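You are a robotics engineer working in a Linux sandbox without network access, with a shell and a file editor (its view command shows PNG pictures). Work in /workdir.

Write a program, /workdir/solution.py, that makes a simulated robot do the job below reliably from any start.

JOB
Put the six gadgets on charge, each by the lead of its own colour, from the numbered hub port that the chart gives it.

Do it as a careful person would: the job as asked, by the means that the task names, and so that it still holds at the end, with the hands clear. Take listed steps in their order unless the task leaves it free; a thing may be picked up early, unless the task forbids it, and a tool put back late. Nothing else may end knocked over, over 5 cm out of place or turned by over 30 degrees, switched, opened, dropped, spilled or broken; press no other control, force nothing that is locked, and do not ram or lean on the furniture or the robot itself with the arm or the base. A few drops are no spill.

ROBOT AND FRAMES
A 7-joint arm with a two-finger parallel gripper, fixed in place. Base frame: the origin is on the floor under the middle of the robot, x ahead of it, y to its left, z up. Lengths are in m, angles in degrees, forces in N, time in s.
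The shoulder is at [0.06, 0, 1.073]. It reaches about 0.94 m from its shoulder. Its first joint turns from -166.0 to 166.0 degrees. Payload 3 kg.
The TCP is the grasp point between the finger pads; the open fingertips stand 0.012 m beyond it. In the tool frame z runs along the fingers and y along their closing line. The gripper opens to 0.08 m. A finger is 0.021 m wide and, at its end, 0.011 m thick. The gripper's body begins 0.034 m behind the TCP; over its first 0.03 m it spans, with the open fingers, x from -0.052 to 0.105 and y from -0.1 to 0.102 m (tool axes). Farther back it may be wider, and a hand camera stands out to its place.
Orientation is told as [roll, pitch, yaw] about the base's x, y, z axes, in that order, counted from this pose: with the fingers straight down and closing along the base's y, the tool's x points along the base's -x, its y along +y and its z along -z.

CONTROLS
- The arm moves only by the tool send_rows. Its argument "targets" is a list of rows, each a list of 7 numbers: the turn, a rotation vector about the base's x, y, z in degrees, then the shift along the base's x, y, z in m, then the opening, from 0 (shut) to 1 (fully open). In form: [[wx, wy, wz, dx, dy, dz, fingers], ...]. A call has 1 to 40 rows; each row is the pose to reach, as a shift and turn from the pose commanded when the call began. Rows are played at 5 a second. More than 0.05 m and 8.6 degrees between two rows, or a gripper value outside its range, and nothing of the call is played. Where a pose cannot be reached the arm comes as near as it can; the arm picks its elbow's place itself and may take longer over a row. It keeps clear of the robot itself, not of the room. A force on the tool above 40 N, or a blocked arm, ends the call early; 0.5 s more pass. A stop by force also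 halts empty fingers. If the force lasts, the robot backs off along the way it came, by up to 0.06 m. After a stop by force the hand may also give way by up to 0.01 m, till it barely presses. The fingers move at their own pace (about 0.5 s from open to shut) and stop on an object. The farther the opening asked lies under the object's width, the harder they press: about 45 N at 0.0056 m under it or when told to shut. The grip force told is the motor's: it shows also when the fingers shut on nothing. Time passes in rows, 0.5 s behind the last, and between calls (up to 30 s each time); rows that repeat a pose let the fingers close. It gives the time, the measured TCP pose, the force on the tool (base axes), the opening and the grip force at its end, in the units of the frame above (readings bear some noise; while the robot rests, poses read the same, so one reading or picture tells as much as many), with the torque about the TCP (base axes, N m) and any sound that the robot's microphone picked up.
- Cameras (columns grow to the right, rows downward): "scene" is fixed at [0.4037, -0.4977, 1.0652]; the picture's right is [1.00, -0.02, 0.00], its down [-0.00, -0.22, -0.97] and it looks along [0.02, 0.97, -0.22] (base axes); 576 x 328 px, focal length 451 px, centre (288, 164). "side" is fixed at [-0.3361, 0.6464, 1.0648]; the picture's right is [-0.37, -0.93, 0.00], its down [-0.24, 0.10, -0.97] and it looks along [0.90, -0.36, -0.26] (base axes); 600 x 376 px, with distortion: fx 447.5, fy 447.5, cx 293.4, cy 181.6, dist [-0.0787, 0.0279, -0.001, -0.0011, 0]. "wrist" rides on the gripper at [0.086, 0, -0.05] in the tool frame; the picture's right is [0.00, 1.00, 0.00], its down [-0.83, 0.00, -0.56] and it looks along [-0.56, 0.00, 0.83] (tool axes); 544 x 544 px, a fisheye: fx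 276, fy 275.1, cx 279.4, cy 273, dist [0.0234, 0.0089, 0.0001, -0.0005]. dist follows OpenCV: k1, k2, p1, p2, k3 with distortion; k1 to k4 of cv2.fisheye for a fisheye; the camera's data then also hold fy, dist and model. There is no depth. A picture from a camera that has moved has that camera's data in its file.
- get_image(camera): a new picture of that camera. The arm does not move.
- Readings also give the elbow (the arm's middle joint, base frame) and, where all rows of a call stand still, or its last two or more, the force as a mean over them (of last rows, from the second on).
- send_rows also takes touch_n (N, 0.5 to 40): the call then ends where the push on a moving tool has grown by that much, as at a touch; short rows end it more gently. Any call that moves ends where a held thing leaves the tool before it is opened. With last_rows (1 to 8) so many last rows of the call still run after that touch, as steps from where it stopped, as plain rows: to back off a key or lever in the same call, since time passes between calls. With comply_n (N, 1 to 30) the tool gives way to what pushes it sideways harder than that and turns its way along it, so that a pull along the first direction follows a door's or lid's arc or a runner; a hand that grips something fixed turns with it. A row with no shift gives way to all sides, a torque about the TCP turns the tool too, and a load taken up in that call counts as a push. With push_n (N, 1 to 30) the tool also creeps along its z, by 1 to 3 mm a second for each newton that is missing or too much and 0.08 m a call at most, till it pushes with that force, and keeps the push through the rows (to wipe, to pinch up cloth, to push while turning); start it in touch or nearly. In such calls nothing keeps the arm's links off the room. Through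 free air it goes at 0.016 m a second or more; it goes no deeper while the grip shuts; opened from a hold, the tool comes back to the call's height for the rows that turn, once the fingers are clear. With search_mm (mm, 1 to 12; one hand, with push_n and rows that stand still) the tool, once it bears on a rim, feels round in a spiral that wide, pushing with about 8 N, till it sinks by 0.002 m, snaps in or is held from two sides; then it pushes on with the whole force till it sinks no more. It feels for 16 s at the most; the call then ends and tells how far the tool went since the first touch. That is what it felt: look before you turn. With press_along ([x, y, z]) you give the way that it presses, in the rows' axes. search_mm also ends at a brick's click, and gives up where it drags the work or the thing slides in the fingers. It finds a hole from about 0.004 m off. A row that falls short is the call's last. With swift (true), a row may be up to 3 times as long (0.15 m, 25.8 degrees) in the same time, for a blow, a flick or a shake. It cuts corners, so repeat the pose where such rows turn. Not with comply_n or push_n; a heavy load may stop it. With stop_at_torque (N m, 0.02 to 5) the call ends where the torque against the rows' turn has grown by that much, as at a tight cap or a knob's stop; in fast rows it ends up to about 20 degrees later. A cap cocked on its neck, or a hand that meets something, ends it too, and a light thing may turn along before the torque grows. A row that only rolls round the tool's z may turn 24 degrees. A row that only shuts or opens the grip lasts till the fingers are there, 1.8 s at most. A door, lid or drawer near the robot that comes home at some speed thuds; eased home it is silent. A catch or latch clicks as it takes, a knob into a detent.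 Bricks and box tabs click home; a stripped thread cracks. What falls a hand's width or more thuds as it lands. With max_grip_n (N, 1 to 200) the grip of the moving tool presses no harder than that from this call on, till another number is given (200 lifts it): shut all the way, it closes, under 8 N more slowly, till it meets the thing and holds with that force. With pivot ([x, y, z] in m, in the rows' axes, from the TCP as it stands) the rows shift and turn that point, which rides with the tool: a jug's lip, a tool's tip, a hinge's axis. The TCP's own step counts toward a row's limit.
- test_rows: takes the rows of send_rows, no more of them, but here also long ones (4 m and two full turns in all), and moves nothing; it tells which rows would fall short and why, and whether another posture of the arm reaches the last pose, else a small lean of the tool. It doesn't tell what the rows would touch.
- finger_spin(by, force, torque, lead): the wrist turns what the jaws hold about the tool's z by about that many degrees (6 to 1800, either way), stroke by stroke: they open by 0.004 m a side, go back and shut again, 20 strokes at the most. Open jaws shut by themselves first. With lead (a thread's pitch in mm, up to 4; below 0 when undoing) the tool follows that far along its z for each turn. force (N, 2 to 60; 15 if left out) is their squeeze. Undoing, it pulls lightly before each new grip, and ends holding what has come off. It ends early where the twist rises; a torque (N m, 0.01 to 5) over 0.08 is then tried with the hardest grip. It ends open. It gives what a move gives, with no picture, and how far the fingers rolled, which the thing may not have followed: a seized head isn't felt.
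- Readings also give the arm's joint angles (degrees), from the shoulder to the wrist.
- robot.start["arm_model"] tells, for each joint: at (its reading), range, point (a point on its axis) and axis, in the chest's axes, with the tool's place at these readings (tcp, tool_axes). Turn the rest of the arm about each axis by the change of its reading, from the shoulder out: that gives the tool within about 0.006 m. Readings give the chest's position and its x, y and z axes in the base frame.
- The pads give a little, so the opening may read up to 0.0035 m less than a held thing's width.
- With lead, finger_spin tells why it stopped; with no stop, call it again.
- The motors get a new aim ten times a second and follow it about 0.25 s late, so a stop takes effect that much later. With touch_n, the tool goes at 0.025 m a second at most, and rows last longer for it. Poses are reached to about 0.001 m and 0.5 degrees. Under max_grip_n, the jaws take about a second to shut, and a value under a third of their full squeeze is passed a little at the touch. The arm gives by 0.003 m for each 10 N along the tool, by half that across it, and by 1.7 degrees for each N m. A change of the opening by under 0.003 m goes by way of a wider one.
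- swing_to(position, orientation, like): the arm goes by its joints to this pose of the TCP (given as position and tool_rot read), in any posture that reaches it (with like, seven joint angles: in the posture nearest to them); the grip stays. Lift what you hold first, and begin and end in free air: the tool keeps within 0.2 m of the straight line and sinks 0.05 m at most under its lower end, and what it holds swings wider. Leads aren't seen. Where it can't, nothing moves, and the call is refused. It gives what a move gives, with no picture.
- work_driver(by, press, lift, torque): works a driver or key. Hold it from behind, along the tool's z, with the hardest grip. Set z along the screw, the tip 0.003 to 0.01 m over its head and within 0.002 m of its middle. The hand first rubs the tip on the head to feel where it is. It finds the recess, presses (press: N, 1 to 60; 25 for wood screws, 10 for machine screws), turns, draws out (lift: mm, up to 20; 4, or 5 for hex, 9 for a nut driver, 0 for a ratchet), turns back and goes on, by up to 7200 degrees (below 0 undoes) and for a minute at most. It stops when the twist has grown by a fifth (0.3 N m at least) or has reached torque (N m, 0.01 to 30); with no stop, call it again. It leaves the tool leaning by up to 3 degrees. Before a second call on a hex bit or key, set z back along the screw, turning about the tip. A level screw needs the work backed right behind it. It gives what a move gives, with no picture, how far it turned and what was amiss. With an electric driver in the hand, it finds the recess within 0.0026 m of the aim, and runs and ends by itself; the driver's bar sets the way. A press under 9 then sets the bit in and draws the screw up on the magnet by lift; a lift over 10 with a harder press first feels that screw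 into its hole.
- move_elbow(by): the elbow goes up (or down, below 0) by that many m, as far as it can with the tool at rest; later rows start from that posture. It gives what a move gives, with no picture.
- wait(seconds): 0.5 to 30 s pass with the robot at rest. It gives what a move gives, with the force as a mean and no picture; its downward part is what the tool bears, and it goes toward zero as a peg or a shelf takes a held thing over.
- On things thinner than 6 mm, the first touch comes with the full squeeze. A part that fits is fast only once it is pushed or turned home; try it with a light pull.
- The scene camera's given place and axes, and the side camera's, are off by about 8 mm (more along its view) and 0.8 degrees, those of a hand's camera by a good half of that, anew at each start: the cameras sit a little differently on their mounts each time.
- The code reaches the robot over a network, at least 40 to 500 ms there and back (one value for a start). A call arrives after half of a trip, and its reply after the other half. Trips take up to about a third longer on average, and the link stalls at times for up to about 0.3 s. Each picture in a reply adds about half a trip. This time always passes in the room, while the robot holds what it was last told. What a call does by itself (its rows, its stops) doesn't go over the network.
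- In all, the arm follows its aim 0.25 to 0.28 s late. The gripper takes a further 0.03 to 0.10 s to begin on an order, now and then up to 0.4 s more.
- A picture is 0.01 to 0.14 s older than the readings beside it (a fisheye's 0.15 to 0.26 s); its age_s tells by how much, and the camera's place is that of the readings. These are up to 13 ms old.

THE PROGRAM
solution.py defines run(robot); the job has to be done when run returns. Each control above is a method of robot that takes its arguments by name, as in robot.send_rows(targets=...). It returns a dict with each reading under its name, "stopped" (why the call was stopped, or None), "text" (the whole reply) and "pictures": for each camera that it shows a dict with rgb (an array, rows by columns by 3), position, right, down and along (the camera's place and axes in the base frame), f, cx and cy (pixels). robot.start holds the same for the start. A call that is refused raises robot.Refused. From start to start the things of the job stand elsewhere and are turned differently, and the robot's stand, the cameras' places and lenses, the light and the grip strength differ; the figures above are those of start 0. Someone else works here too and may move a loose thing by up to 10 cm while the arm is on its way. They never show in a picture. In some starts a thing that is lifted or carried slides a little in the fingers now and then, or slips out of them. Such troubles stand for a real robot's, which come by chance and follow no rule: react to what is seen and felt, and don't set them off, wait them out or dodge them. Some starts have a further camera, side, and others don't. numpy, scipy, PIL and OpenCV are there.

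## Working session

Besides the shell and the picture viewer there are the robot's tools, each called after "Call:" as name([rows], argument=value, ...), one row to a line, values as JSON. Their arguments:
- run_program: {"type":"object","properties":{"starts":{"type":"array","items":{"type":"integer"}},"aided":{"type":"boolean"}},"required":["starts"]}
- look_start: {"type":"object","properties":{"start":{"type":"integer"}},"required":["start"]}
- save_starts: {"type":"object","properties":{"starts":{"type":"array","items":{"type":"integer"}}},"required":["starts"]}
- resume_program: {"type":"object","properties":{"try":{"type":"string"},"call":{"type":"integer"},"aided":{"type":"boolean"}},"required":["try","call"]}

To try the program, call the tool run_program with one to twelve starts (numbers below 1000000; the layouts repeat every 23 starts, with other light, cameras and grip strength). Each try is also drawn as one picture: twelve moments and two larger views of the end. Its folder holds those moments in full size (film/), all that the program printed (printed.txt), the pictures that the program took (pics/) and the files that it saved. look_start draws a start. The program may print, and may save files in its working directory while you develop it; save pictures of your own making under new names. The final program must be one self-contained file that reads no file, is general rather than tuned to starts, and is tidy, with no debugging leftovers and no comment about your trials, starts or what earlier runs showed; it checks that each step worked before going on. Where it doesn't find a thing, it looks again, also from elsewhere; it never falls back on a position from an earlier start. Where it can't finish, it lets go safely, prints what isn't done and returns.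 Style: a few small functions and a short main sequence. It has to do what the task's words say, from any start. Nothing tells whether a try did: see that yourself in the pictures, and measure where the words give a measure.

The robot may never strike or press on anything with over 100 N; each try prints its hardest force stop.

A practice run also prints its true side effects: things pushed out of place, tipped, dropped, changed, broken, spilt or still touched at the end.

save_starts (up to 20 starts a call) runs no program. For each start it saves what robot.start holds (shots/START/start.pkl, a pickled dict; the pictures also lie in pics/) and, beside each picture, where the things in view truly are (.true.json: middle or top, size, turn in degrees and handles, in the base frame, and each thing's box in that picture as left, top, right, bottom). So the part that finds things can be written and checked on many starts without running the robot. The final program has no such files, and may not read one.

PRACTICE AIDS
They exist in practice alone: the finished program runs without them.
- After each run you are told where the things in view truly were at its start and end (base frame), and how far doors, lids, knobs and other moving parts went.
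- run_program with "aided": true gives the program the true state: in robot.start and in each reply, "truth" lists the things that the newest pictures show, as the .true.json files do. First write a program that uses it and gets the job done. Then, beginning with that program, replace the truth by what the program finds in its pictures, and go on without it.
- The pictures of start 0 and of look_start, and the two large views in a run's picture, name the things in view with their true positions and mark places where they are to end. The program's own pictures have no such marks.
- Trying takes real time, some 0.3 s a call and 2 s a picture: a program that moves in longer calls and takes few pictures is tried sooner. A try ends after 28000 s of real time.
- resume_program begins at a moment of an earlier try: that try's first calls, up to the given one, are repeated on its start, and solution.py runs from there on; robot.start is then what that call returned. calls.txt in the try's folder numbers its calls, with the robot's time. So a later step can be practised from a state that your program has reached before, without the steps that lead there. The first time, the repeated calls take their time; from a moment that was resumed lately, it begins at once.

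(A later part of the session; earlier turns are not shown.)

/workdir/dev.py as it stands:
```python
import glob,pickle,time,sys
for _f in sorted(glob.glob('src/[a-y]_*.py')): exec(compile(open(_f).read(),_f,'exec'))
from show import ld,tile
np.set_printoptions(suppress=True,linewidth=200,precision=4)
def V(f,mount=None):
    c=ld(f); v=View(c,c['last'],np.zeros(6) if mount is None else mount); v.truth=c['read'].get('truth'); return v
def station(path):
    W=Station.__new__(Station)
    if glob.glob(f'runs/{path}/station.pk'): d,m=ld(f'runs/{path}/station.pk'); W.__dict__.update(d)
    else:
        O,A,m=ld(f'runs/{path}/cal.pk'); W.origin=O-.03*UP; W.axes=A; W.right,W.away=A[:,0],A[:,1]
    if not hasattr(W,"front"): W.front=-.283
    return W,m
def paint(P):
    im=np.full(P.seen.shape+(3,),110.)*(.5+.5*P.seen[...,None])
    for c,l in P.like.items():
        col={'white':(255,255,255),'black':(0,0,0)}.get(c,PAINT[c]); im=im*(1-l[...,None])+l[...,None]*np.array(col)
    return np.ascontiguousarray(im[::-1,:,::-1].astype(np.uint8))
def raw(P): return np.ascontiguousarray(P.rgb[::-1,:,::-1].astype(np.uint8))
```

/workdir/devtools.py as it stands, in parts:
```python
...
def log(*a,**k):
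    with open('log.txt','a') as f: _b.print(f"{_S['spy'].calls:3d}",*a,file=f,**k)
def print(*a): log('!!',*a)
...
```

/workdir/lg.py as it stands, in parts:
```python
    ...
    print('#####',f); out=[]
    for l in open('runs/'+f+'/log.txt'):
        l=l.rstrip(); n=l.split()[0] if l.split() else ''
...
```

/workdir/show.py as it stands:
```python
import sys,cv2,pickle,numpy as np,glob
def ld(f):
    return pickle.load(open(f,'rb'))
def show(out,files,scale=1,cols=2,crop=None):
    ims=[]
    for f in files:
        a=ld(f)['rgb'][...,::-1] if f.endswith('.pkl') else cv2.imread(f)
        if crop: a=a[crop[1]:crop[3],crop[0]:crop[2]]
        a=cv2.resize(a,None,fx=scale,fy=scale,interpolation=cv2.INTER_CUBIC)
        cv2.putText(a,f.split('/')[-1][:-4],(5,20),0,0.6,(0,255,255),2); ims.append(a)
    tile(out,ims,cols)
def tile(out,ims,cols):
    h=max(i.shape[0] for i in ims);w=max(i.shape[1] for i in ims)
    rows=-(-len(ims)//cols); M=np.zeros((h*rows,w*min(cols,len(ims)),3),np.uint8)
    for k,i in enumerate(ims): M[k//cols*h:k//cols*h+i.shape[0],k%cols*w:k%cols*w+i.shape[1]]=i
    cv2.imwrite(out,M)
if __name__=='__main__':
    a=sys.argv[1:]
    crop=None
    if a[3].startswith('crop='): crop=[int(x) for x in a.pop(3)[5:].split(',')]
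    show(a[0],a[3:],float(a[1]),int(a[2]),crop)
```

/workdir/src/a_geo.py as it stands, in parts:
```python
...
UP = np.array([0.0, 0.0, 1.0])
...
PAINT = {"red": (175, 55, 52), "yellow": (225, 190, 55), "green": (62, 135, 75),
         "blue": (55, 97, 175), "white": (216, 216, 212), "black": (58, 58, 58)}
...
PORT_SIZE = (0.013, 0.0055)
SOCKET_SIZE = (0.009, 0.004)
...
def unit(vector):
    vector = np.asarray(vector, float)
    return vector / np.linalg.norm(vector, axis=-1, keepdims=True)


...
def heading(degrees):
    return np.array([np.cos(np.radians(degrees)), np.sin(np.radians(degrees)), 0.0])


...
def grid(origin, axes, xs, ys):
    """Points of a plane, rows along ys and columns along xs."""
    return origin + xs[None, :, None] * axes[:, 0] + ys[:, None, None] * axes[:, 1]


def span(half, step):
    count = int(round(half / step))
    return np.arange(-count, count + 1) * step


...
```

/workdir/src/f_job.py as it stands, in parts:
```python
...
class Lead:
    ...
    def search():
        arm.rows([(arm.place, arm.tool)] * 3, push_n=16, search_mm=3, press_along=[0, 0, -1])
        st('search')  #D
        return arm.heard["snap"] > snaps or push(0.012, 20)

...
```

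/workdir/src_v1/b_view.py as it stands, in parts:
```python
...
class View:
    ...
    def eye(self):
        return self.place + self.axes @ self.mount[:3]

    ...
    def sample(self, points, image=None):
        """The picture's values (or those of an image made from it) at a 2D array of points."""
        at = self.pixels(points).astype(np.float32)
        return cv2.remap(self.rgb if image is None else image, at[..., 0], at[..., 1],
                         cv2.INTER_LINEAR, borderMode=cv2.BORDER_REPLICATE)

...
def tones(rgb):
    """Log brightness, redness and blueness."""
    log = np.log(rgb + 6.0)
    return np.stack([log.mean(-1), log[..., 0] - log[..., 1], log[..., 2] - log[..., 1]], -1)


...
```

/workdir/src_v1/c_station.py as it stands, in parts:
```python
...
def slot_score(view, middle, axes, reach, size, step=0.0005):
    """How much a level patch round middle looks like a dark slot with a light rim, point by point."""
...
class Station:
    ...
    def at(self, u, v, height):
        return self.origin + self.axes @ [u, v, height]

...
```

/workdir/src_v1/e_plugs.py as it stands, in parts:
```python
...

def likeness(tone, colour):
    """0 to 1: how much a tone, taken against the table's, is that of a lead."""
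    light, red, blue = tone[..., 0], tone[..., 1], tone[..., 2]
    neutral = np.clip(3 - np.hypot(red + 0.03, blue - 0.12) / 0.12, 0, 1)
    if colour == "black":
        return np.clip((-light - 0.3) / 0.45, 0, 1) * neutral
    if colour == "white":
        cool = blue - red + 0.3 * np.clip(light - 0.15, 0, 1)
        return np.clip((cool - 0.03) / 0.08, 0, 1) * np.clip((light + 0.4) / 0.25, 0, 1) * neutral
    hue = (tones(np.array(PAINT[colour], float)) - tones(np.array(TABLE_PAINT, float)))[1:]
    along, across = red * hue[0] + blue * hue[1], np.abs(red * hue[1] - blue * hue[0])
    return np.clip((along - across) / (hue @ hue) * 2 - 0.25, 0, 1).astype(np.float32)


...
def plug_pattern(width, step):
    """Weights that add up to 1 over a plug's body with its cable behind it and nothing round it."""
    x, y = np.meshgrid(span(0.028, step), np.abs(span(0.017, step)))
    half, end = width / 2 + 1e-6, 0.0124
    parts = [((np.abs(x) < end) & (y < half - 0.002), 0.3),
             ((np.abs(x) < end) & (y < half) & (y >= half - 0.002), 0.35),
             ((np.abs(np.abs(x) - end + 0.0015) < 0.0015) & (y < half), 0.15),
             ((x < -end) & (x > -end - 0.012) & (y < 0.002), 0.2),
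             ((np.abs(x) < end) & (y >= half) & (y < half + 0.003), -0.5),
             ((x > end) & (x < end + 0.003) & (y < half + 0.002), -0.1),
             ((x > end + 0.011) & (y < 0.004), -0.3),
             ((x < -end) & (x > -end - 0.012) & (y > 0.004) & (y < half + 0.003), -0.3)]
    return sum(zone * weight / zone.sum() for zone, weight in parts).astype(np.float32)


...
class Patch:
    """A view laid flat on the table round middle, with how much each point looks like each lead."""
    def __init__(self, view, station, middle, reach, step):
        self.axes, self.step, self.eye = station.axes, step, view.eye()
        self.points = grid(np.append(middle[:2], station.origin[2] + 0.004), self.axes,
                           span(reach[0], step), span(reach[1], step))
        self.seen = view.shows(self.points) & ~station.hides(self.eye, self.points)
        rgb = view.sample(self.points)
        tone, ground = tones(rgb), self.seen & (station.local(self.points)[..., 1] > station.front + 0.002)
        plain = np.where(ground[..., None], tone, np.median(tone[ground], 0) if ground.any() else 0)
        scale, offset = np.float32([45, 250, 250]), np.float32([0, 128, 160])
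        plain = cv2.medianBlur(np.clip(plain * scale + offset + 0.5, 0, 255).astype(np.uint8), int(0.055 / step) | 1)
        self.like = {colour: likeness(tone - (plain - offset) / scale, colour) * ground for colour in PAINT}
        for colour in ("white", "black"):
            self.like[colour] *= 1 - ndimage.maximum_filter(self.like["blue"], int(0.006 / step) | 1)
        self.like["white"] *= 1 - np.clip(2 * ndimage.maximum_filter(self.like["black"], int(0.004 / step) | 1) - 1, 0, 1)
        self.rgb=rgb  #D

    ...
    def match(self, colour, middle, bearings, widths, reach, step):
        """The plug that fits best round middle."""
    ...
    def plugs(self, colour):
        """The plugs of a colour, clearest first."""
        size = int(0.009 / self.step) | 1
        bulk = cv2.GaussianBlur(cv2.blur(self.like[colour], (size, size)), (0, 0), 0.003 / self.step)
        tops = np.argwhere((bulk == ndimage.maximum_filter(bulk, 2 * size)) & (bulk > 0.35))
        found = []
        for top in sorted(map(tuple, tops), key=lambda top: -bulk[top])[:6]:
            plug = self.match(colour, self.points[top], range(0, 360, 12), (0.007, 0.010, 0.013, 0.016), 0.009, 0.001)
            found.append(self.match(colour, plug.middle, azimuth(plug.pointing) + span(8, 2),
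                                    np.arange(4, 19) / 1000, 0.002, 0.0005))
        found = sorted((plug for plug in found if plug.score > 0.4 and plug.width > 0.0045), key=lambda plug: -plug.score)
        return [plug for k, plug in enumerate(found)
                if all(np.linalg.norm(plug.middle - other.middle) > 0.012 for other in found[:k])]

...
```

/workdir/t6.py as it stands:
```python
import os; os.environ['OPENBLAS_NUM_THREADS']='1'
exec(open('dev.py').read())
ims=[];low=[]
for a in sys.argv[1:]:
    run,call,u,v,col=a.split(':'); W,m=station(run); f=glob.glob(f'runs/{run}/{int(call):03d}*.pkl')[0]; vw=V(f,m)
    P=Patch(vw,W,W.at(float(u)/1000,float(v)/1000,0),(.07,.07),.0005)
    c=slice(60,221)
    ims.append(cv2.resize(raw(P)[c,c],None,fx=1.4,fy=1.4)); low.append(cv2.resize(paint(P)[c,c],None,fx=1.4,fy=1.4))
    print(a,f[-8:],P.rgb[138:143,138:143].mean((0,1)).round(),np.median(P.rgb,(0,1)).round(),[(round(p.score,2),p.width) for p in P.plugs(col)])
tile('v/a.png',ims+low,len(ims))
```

View /workdir/v/a.png

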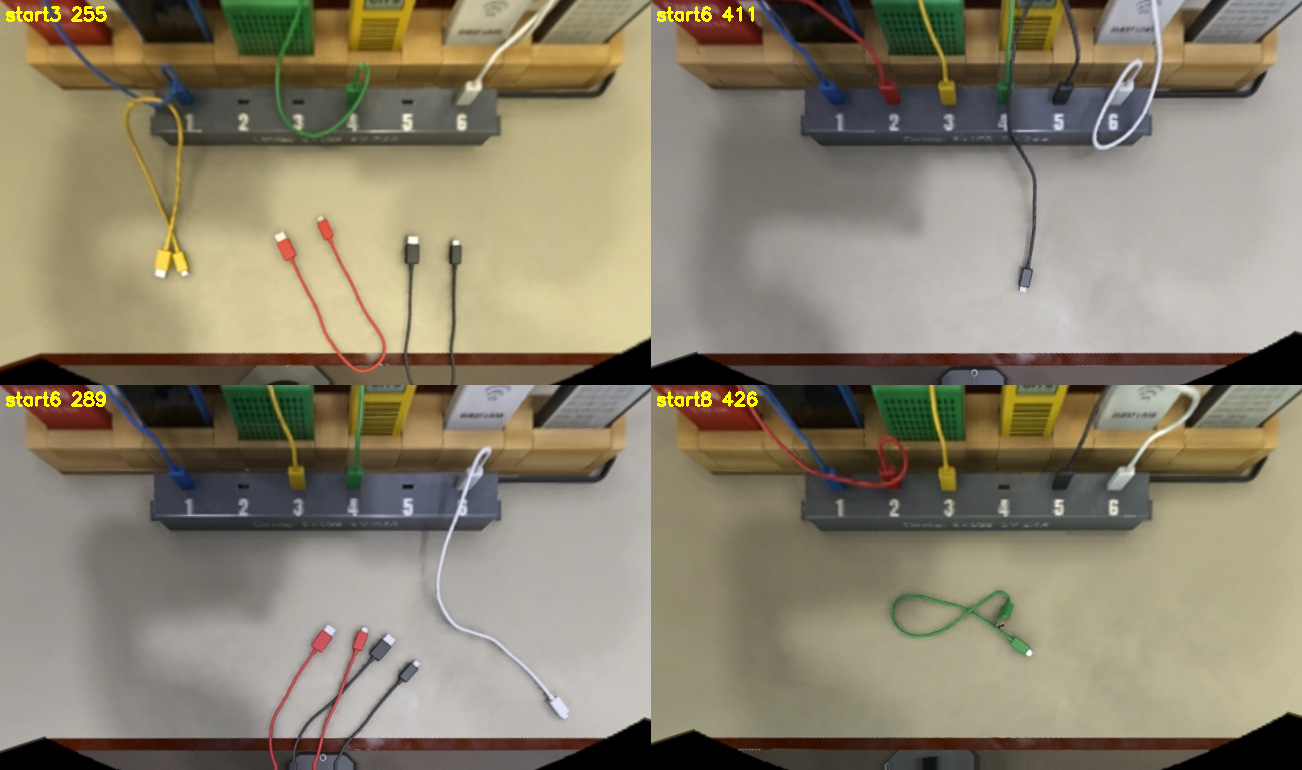

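```bash
cd /workdir && ls runs/020_start6/ | grep -E '^(29|30)' | tr '\n' ' '; python3 t6.py 020_start6:411:58:-191:black 020_start6:417:58:-191:black 020_start6:425:58:-191:black 020_start6:289:280:-246:white 020_start6:$(ls runs/020_start6 | grep -E '^29._cl' | head -1 | cut -c1-3):280:-246:white 020_start6:296:280:-246:white 020_start3:$(ls runs/020_start3 | grep -E '^25._cl' | head -1| cut -c1-3):-183:-171:yellow
```

```text
291_cl.pkl 294_ov.pkl 296_ov.pkl 298_ov.pkl 303_ov.pkl 305_cl.pkl 307_cl.pkl 020_start6:411:58:-191:black 1_ov.pkl [119. 121. 136.] [191. 188. 184.] []
020_start6:417:58:-191:black 7_ov.pkl [84. 86. 98.] [163. 160. 156.] [(np.float32(0.76), np.float64(0.011))]
020_start6:425:58:-191:black 5_cl.pkl [114. 115. 130.] [193. 189. 186.] [(np.float32(0.68), np.float64(0.006))]
020_start6:289:280:-246:white 9_ov.pkl [226. 227. 251.] [188. 184. 181.] [(np.float32(0.79), np.float64(0.01))]
020_start6:291:280:-246:white 1_cl.pkl [255. 255. 255.] [166. 163. 159.] []
020_start6:296:280:-246:white 6_ov.pkl [252. 254. 255.] [218. 215. 211.] []
020_start3:257:-183:-171:yellow 7_cl.pkl [120. 103.  66.] [196. 182. 137.] [(np.float32(0.69), np.float64(0.012))]
```

View /workdir/v/a.png

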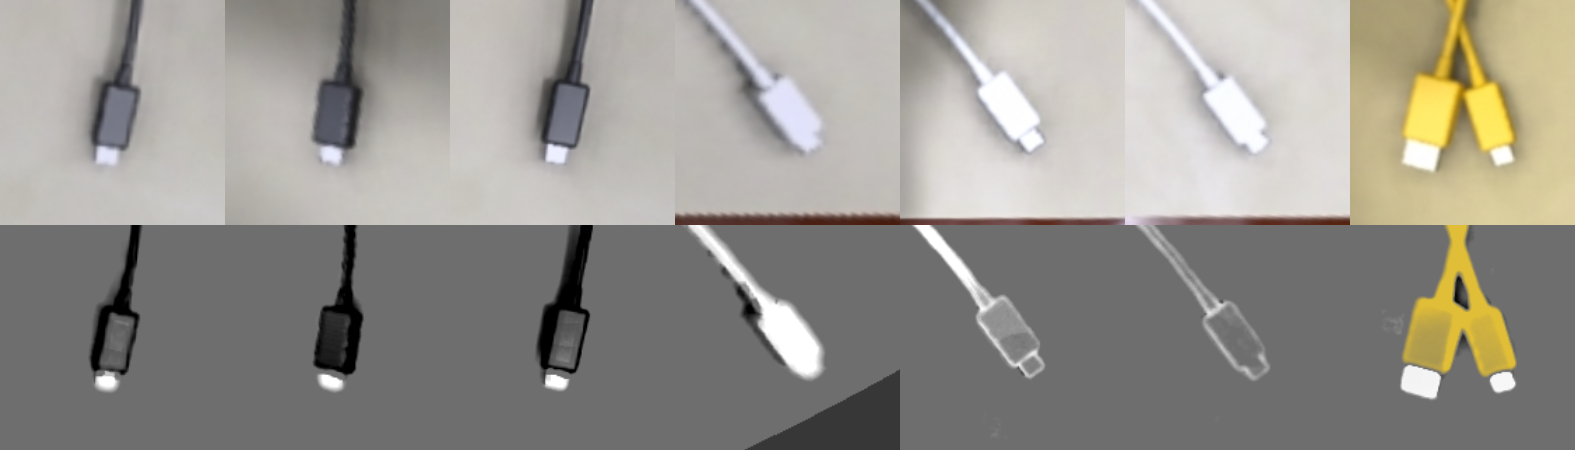

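```bash
cd /workdir && for s in 0 3 6 13 21 8; do echo -n "s$s: "; grep -E '(push|search) .*snap' runs/020_start$s/log.txt | sed -E 's/.*(push|search) \[ *([-0-9.]+) +([-0-9.]+).*0\.01(.).*/\4:\2,\3/' | sed 's/^[45]/H/; s/^[12]/g/' | tr '\n' ' '; grep -o 'dz [-0-9.]*' runs/020_start$s/log.txt; done
cat > t7.py <<'EOF'
import os,re; os.environ['OPENBLAS_NUM_THREADS']='1'
exec(open('dev.py').read())
# tone of white and black plug tops, from logged close looks, in the close and overview pictures
R={'white':[],'black':[]}
for run in sorted(glob.glob('runs/019_*')+glob.glob('runs/020_*')):
    W,m=station(run[5:]); col=None
    for l in open(run+'/log.txt'):
        if '==' in l: col=l.split()[2]; c0=int(l.split()[0])
        g=re.search(r'^ *(\d+) +plug \((\S+),(\S+)\) d(\S+)',l)
        if g and col in R:
            p=W.at(float(g[2])/1000,float(g[3])/1000,.008); d=W.axes@heading(float(g[4])+90)
            for f in [f for f in sorted(glob.glob(run+'/*_[co][lv].pkl')) if c0<=int(f.split('/')[-1][:3])<=int(g[1])][-3:]:
                v=V(f,m); A=np.array([d,np.cross(UP,d)]).T
                top=np.median(v.sample(grid(p,A,span(.007,.001),span(.002,.001))),(0,1)); bg=np.median(v.sample(grid(p,A,span(.027,.002),span(.027,.002))),(0,1))
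                R[col].append([*(tones(top)-tones(bg)),top.min(),top[2],int(run.split('start')[1])])
for c,a in R.items():
    a=np.array(a); print(c,len(a))
    for s in np.unique(a[:,-1]):
        b=a[a[:,-1]==s]; print(int(s),len(b),'light',np.percentile(b[:,0],[0,50,100]).round(2),'cool',np.percentile(b[:,2]-b[:,1],[0,50,100]).round(2),'blue ch',np.percentile(b[:,4],[0,50,100]).round())
EOF
python3 t7.py
```

```text
s0: H:-1.3,-0.7 g:-1.,1.5 H:-0.6,0.1 g:-0.2,0.3 H:-0.8,-0.3 g:0.,-0.4 H:-0.4,-0.3 g:-0.8,-0.1 H:-0.8,-0.3 g:-1.,0. H:-0.5,0.1 g:-0.6,1.1 dz 0.5
s3: H:0.4,1.2 g:-0.1,0.5 H:0.8,0.2 g:0.1,0.3 H:0.5,-0.5 g:0.5,-0. H:0.8,-0.5 g:0.1,0.3 H:0.6,0.1 g:1.2,2.8 dz 0.4
s6: H:0.5,-0.5 g:0.1,0.4 H:0.9,-0.3 g:0.3,-0.2 H:0.2,-0.2 g:0.2,0.2 H:0.5,-0.4 g:0.2,0.6 H:0.3,0.1 g:0.3,0.8 H:0.9,-0.3 dz -0.1
s13: H:-0.5,0. g:-0.1,-1.7 H:-0.3,-0.7 g:-0.4,1.2 H:-0.2,-0.7 g:-0.7,0.3 H:-0.5,-0.8 g:-1.3,-0.1 H:-0.1,-0.3 g:-0.2,0. H:-0.2,-1.4 g:-1.3,-2.1 dz -1.7
s21: H:0.1,-0.2 g:0.3,0.2 H:0.4,-1.1 g:0.3,0.8 H:0.2,-0.9 g:0.5,0.5 H:0.6,-1. g:-0.4,0.7 H:0.2,-1.8 g:1.2,0.4 H:0.6,-1.4 g:0.1,-0.4 dz -0.4
s8: H:0.1,-2.2 g:-0.2,1. H:0.2,-2.5 g:-0.3,-1.6 H:-0.,-2.1 g:-0.1,-0.7 H:0.5,-1. g:-0.6,0.4 H:-0.1,-2.8 g:0.6,1.3 H:0.,-2. g:-0.3,-0.1 dz -0.9
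white 141
0 27 light [0.24 0.34 0.49] cool [0.14 0.16 0.22] blue ch [114. 207. 239.]
3 30 light [0.28 0.39 0.49] cool [0.16 0.21 0.3 ] blue ch [162. 226. 249.]
6 27 light [0.16 0.23 0.39] cool [0.05 0.13 0.16] blue ch [184. 254. 255.]
8 9 light [0.36 0.44 0.59] cool [0.15 0.16 0.17] blue ch [181. 213. 244.]
13 27 light [0.29 0.43 0.47] cool [0.14 0.17 0.24] blue ch [172. 215. 255.]
21 21 light [0.28 0.37 0.5 ] cool [0.12 0.16 0.17] blue ch [152. 210. 241.]
black 90
0 15 light [-1.27 -0.79 -0.54] cool [0.1  0.17 0.19] blue ch [35. 64. 88.]
3 15 light [-0.91 -0.69 -0.58] cool [0.15 0.16 0.17] blue ch [55. 76. 92.]
6 24 light [-0.93 -0.72 -0.65] cool [0.17 0.19 0.23] blue ch [ 49.  78. 105.]
8 6 light [-0.95 -0.77 -0.63] cool [0.13 0.15 0.18] blue ch [36. 56. 78.]
13 15 light [-0.97 -0.66 -0.44] cool [0.19 0.22 0.24] blue ch [44. 67. 96.]
21 15 light [-0.96 -0.82 -0.5 ] cool [0.15 0.17 0.19] blue ch [32. 60. 92.]
```

```bash
cd /workdir && python3 - <<'EOF'
s=open('src/e_plugs.py').read()
def rep(a,b):
    global s
    assert s.count(a)==1,a
    s=s.replace(a,b)
rep('''def likeness(tone, colour):
    """0 to 1: how much a tone, taken against the table's, is that of a lead."""
''','''def likeness(tone, glare, colour):
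    """0 to 1: how much a tone, taken against the table's, is that of a lead; glare marks overexposed points."""
''')
rep('''    if colour == "black":
        return np.clip((-light - 0.3) / 0.45, 0, 1) * neutral
    if colour == "white":
        cool = blue - red + 0.3 * np.clip(light - 0.15, 0, 1)
        return np.clip((cool - 0.03) / 0.08, 0, 1) * np.clip((light + 0.4) / 0.25, 0, 1) * neutral
''','''    cool = ramp(blue - red + 0.3 * np.clip(light - 0.15, 0, 1), 0.03, 0.11)
    if colour == "black":
        return np.maximum(cool * ramp(light, -0.22, -0.38), ramp(light, -0.5, -0.9)) * neutral
    if colour == "white":
        return np.maximum(cool * ramp(light, -0.35, -0.15), glare * ramp(light, 0.04, 0.1)) * neutral
''')
rep('''def likeness(''','''def ramp(values, low, high):
    return np.clip((values - low) / (high - low), 0, 1)


def likeness(''')
rep('''        self.like = {colour: likeness(tone - (plain - offset) / scale, colour) * ground for colour in PAINT}
''','''        tone, glare = tone - (plain - offset) / scale, ramp(rgb.min(-1), 228, 244)
        self.like = {colour: likeness(tone, glare, colour) * ground for colour in PAINT}
''')
rep('''        size = int(0.009 / self.step) | 1
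        bulk = cv2.GaussianBlur(cv2.blur(self.like[colour], (size, size)), (0, 0), 0.003 / self.step)
        tops = np.argwhere((bulk == ndimage.maximum_filter(bulk, 2 * size)) & (bulk > 0.35))
        found = []
        for top in sorted(map(tuple, tops), key=lambda top: -bulk[top])[:6]:
            plug = self.match(colour, self.points[top], range(0, 360, 12), (0.007, 0.010, 0.013, 0.016), 0.009, 0.001)
''','''        like, size = self.like[colour].astype(np.float32), int(0.011 / self.step) | 1
        bulk = cv2.GaussianBlur(like, (0, 0), 0.0033 / self.step)
        tops = np.argwhere((bulk == ndimage.maximum_filter(bulk, size)) & (bulk > 0.45))
        seeds, found = [], []
        for top in sorted(map(tuple, tops), key=lambda top: -bulk[top]):
            if len(seeds) < 10 and all(np.linalg.norm(self.points[top] - seed) > 0.008 for seed in seeds):
                seeds.append(self.points[top])
        for seed in seeds:
            plug = self.match(colour, seed, range(0, 360, 12), (0.007, 0.010, 0.013, 0.016), 0.008, 0.001)
''')
open('src/e_plugs.py','w').write(s)
EOF
cat > ev2.py <<'EOF'
import os,re; os.environ['OPENBLAS_NUM_THREADS']='1'
exec(open(sys.argv[1] if 0 else 'dev.py').read())
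from multiprocessing import Pool
# ev2.py runglob...: detector in the close looks and overviews of logged attempts, against truth (black: against the log)
def work(run):
    W,m=station(run[5:]); col=None; out=[]; hits=[]
    for l in open(run+'/log.txt'):
        if '==' in l: col=l.split()[2]; c0=int(l.split()[0])
        g=re.search(r'^ *(\d+) +plug \((\S+),(\S+)\) d(\S+)',l)
        if not g: continue
        p=W.at(float(g[2])/1000,float(g[3])/1000,.004)
        for f in [f for f in sorted(glob.glob(run+'/*_[co][lv].pkl')) if c0<=int(f.split('/')[-1][:3])<=int(g[1])][-3:]:
            v=V(f,m); ov='_ov' in f
            if not ov and np.linalg.norm((v.tcp-p)[:2])>.11: continue
            T=[t for t in v.truth or [] if 'plug' in t['name'] and np.linalg.norm(np.array(t['centre'])-p)<.012]
            P=Patch(v,W,W.at(0,-.13,0),(.46,.17),.001) if ov else Patch(v,W,p,(.07,.07),.0005)
            A=P.plugs(col); D=[d for d in A if np.linalg.norm(d.middle-p)<.014]
            if not D: out.append(f'{f[5:-4]} MISS {col}'); continue
            d=D[0]; e=np.nan; kind='?'
            if T and col!='black':
                t=T[0]; c=np.array(t['centre']); c=v.eye()+(c-v.eye())*(v.eye()[2]-W.origin[2]-.004)/(v.eye()[2]-c[2]); kind=t['name'][0]
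                e=(d.middle+d.pointing*(.0045 if kind=='h' else .0035)-c)@d.pointing*1000
                if abs(e)>3.5 and not ov and t['tilt']>80: out.append(f'{f[5:-4]} OFF {col} {e:.0f} s{d.score:.2f}')
            hits.append((col,ov,kind,d.score,e,d.width*1000,len([a for a in A if a.score>d.score and a.width<.0075])))
    return out,hits
if __name__=='__main__':
    runs=sorted(sum([glob.glob('runs/'+a) for a in sys.argv[1:]],[]))
    with Pool(2) as pool: res=pool.map(work,runs,1)
    for o,_ in res:
        for l in o: print(l)
    H=sum([h for _,h in res],[])
    for c in PAINT:
        for ov in (0,1):
            a=np.array([h[3:] for h in H if h[0]==c and h[1]==ov])
            print(c,'ov' if ov else 'cl',len(a),'score',np.percentile(a[:,0],[0,10,50]).round(2),'along',np.nanpercentile(a[:,1],[2,50,98]).round(1) if c!='black' else '', 'w',{k:np.percentile([h[5] for h in H if h[0]==c and h[1]==ov and h[2]==k],[10,50,90]).round().tolist() for k in {h[2] for h in H if h[0]==c and h[1]==ov}})
EOF
sed -i 's/exec(open(sys.argv\[1\] if 0 else .dev.py.).read())/exec(open("dev.py").read())/' ev2.py; time python3 ev2.py '020_*' '019_start[36]'; python3 t6.py 020_start6:411:58:-191:black 020_start6:425:58:-191:black 020_start6:291:280:-246:white 020_start6:296:280:-246:white 020_start3:257:-183:-171:yellow 020_start3:259:-183:-171:yellow 020_start3:255:-183:-171:yellow
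```

```text
020_start0/118_cl OFF white 4 s0.77
020_start0/120_cl OFF white 4 s0.79
020_start0/136_cl OFF white 5 s0.74
020_start13/059_cl OFF white 4 s0.80
020_start13/061_cl OFF white 4 s0.81
020_start21/084_cl OFF white 4 s0.85
020_start21/134_cl OFF white 5 s0.76
red cl 45 score [0.7  0.76 0.86] along [-2.2 -0.6  2.5] w {'g': [10.0, 11.0, 12.0], 'h': [14.0, 15.0, 17.0]}
red ov 20 score [0.66 0.68 0.79] along [-1.6 -0.4  3.3] w {'g': [10.0, 11.0, 11.0], 'h': [14.0, 14.0, 15.0]}
yellow cl 46 score [0.7  0.85 0.87] along [-1.7 -0.2  1.5] w {'g': [11.0, 12.0, 13.0], 'h': [15.0, 15.0, 16.0]}
yellow ov 23 score [0.6  0.67 0.77] along [-1.9 -0.2  0.7] w {'g': [10.0, 12.0, 12.0], 'h': [15.0, 15.0, 15.0]}
green cl 59 score [0.65 0.84 0.86] along [-1.6  0.   1.5] w {'h': [14.0, 15.0, 15.0], 'g': [11.0, 11.0, 12.0]}
green ov 24 score [0.73 0.74 0.75] along [-1.3 -0.4  0.7] w {'g': [10.0, 11.0, 12.0], 'h': [13.0, 14.0, 15.0]}
blue cl 58 score [0.8  0.83 0.86] along [-1.7 -0.6  2.1] w {'g': [10.0, 11.0, 12.0], 'h': [14.0, 15.0, 15.0]}
blue ov 29 score [0.67 0.7  0.76] along [-2.5 -0.2  2. ] w {'g': [9.0, 10.0, 11.0], 'h': [13.0, 14.0, 14.0]}
white cl 62 score [0.6  0.74 0.84] along [-1.9  0.1  4.5] w {'g': [10.0, 12.0, 12.0], 'h': [15.0, 15.0, 16.0]}
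white ov 31 score [0.44 0.68 0.79] along [-2.2  1.7  4.7] w {'g': [9.0, 10.0, 11.0], 'h': [15.0, 16.0, 16.0]}
black cl 44 score [0.72 0.79 0.86] along  w {'?': [11.0, 14.0, 15.0]}
black ov 19 score [0.66 0.71 0.8 ] along  w {'?': [10.0, 13.0, 14.0]}
020_start6:411:58:-191:black 1_ov.pkl [119. 121. 136.] [191. 188. 184.] [(np.float32(0.83), np.float64(0.012))]
020_start6:425:58:-191:black 5_cl.pkl [114. 115. 130.] [193. 189. 186.] [(np.float32(0.83), np.float64(0.013))]
020_start6:291:280:-246:white 1_cl.pkl [255. 255. 255.] [166. 163. 159.] [(np.float32(0.77), np.float64(0.01))]
020_start6:296:280:-246:white 6_ov.pkl [252. 254. 255.] [218. 215. 211.] [(np.float32(0.75), np.float64(0.01))]
020_start3:257:-183:-171:yellow 7_cl.pkl [120. 103.  66.] [196. 182. 137.] [(np.float32(0.69), np.float64(0.012))]
020_start3:259:-183:-171:yellow 9_cl.pkl [88. 76. 40.] [171. 160. 120.] [(np.float32(0.72), np.float64(0.016)), (np.float32(0.71), np.float64(0.012)), (np.float32(0.5), np.float64(0.006))]
020_start3:255:-183:-171:yellow 5_ov.pkl [153. 122.  33.] [183. 169. 126.] [(np.float32(0.58), np.float64(0.01))]
real	3m2.489s
user	5m33.253s
sys	0m7.764s
```

```bash
cd /workdir && python3 - <<'EOF'
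s=open('src/e_plugs.py').read()
a='''             ((x > end) & (x < end + 0.003) & (y < half + 0.002), -0.1),
'''
b='''             ((x > end) & (x < end + 0.003) & (y > half - 0.002) & (y < half + 0.002), -0.05),
             ((x < -end) & (x > -end - 0.003) & (y > 0.0028) & (y < half + 0.0012), -0.12),
'''
assert a in s
s=s.replace(a,b).replace("(y > 0.004) & (y < half + 0.003), -0.3)]","(y > 0.004) & (y < half + 0.003), -0.23)]")
open('src/e_plugs.py','w').write(s)
EOF
time python3 ev2.py '020_start[0236]*' '020_start13'
```

```text
020_start21/116_cl OFF white -4 s0.85
red cl 24 score [0.82 0.84 0.86] along [-2.3 -0.9  1.6] w {'g': [9.0, 11.0, 12.0], 'h': [14.0, 14.0, 16.0]}
red ov 12 score [0.69 0.73 0.79] along [-1.9 -0.7  0.4] w {'g': [9.0, 11.0, 11.0], 'h': [14.0, 15.0, 15.0]}
yellow cl 16 score [0.86 0.86 0.88] along [-1.9 -0.1  0.5] w {'g': [12.0, 12.0, 12.0], 'h': [15.0, 15.0, 16.0]}
yellow ov 8 score [0.75 0.76 0.77] along [-1.8 -0.9 -0.5] w {'g': [12.0, 12.0, 12.0], 'h': [15.0, 15.0, 15.0]}
green cl 24 score [0.83 0.84 0.87] along [-1.5 -0.3  0.9] w {'g': [11.0, 11.0, 12.0], 'h': [14.0, 15.0, 15.0]}
green ov 12 score [0.72 0.73 0.75] along [-1.4 -0.7 -0.3] w {'g': [10.0, 11.0, 12.0], 'h': [14.0, 14.0, 14.0]}
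blue cl 26 score [0.8  0.83 0.85] along [-1.8 -0.5  1.2] w {'g': [11.0, 12.0, 12.0], 'h': [14.0, 14.0, 15.0]}
blue ov 13 score [0.66 0.68 0.75] along [-2.1 -0.5  0.8] w {'g': [9.0, 10.0, 10.0], 'h': [13.0, 13.0, 14.0]}
white cl 30 score [0.6  0.78 0.86] along [-2.6 -0.1  2.5] w {'g': [10.0, 11.0, 12.0], 'h': [15.0, 15.0, 16.0]}
white ov 15 score [0.42 0.67 0.84] along [-4.   0.6  2.6] w {'g': [10.0, 10.0, 12.0], 'h': [15.0, 15.0, 16.0]}
black cl 18 score [0.81 0.83 0.88] along  w {'?': [12.0, 14.0, 15.0]}
black ov 9 score [0.75 0.77 0.8 ] along  w {'?': [11.0, 13.0, 14.0]}
real	1m29.714s
user	2m24.427s
sys	0m3.815s
```

```bash
cd /workdir && cat > t8.py <<'EOF'
import os,re; os.environ['OPENBLAS_NUM_THREADS']='1'
exec(open('dev.py').read())
R=[]
for run in sorted(glob.glob('runs/020_*')):
    W,m=station(run[5:]); col=None; seat={}
    for l in open(run+'/log.txt'):
        if '==' in l: col,end=l.split()[2:4]
        if re.search('(push|search).*snap',l): seat[col,end]=int(l.split()[0])
    for f in sorted(glob.glob(run+'/*_ov.pkl'))[:26]+sorted(glob.glob(run+'/*_insp.pkl'))[:3]:
        v=V(f,m); call=int(f.split('/')[-1][:3])
        for c in PAINT:
            for end,hole,size in (('hub',W.ports[W.chart[c]],PORT_SIZE),('gadget',W.sockets[c],SOCKET_SIZE)):
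                R.append((end,'insp' in f,seat.get((c,end),9999)<call,np.degrees(np.arcsin(unit(v.eye()-hole)[2])),slot_score(v,hole,W.axes,(.002,.002),size)[0].max(),c))
for end in ('hub','gadget'):
  for insp in (0,1):
    for lo,hi in ((20,35),(35,45),(45,55),(55,65),(65,75),(75,90)):
        o=[]
        for seated in (0,1):
            a=[r[4] for r in R if r[:3]==(end,insp,seated) and lo<=r[3]<hi]
            o.append(f"{'seated' if seated else 'empty'} {len(a)} {np.percentile(a,[5,25,50] if not seated else [50,95,100]).round(2) if a else ''}")
        if any(r[:2]==(end,insp) and lo<=r[3]<hi for r in R): print(end,'insp' if insp else 'ov',lo,hi,*o)
EOF
python3 t8.py
```

```text
hub ov 20 35 empty 8 [0.91 0.91 0.92] seated 71 [0.52 0.63 0.67]
hub ov 35 45 empty 25 [0.   0.   0.93] seated 136 [0.34 0.59 0.67]
hub ov 45 55 empty 278 [0.93 0.94 0.95] seated 358 [0.4  0.63 0.69]
hub insp 35 45 empty 0  seated 3 [0.45 0.48 0.49]
hub insp 45 55 empty 0  seated 21 [0.62 0.71 0.71]
hub insp 55 65 empty 2 [0.91 0.91 0.92] seated 22 [0.4  0.81 0.84]
hub insp 65 75 empty 0  seated 29 [0.27 0.52 0.57]
hub insp 75 90 empty 1 [0.93 0.93 0.93] seated 30 [0.1  0.4  0.47]
gadget ov 20 35 empty 229 [0.   0.3  0.56] seated 341 [0.28 0.49 0.58]
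gadget ov 35 45 empty 118 [0. 0. 0.] seated 86 [0. 0. 0.]
gadget insp 20 35 empty 1 [0. 0. 0.] seated 17 [0. 0. 0.]
gadget insp 35 45 empty 1 [0.8 0.8 0.8] seated 14 [0.39 0.5  0.51]
gadget insp 45 55 empty 1 [0.91 0.91 0.91] seated 20 [0.47 0.57 0.57]
gadget insp 55 65 empty 1 [0.92 0.92 0.92] seated 17 [0.45 0.57 0.58]
gadget insp 65 75 empty 2 [0.8  0.82 0.85] seated 34 [0.36 0.5  0.53]
```

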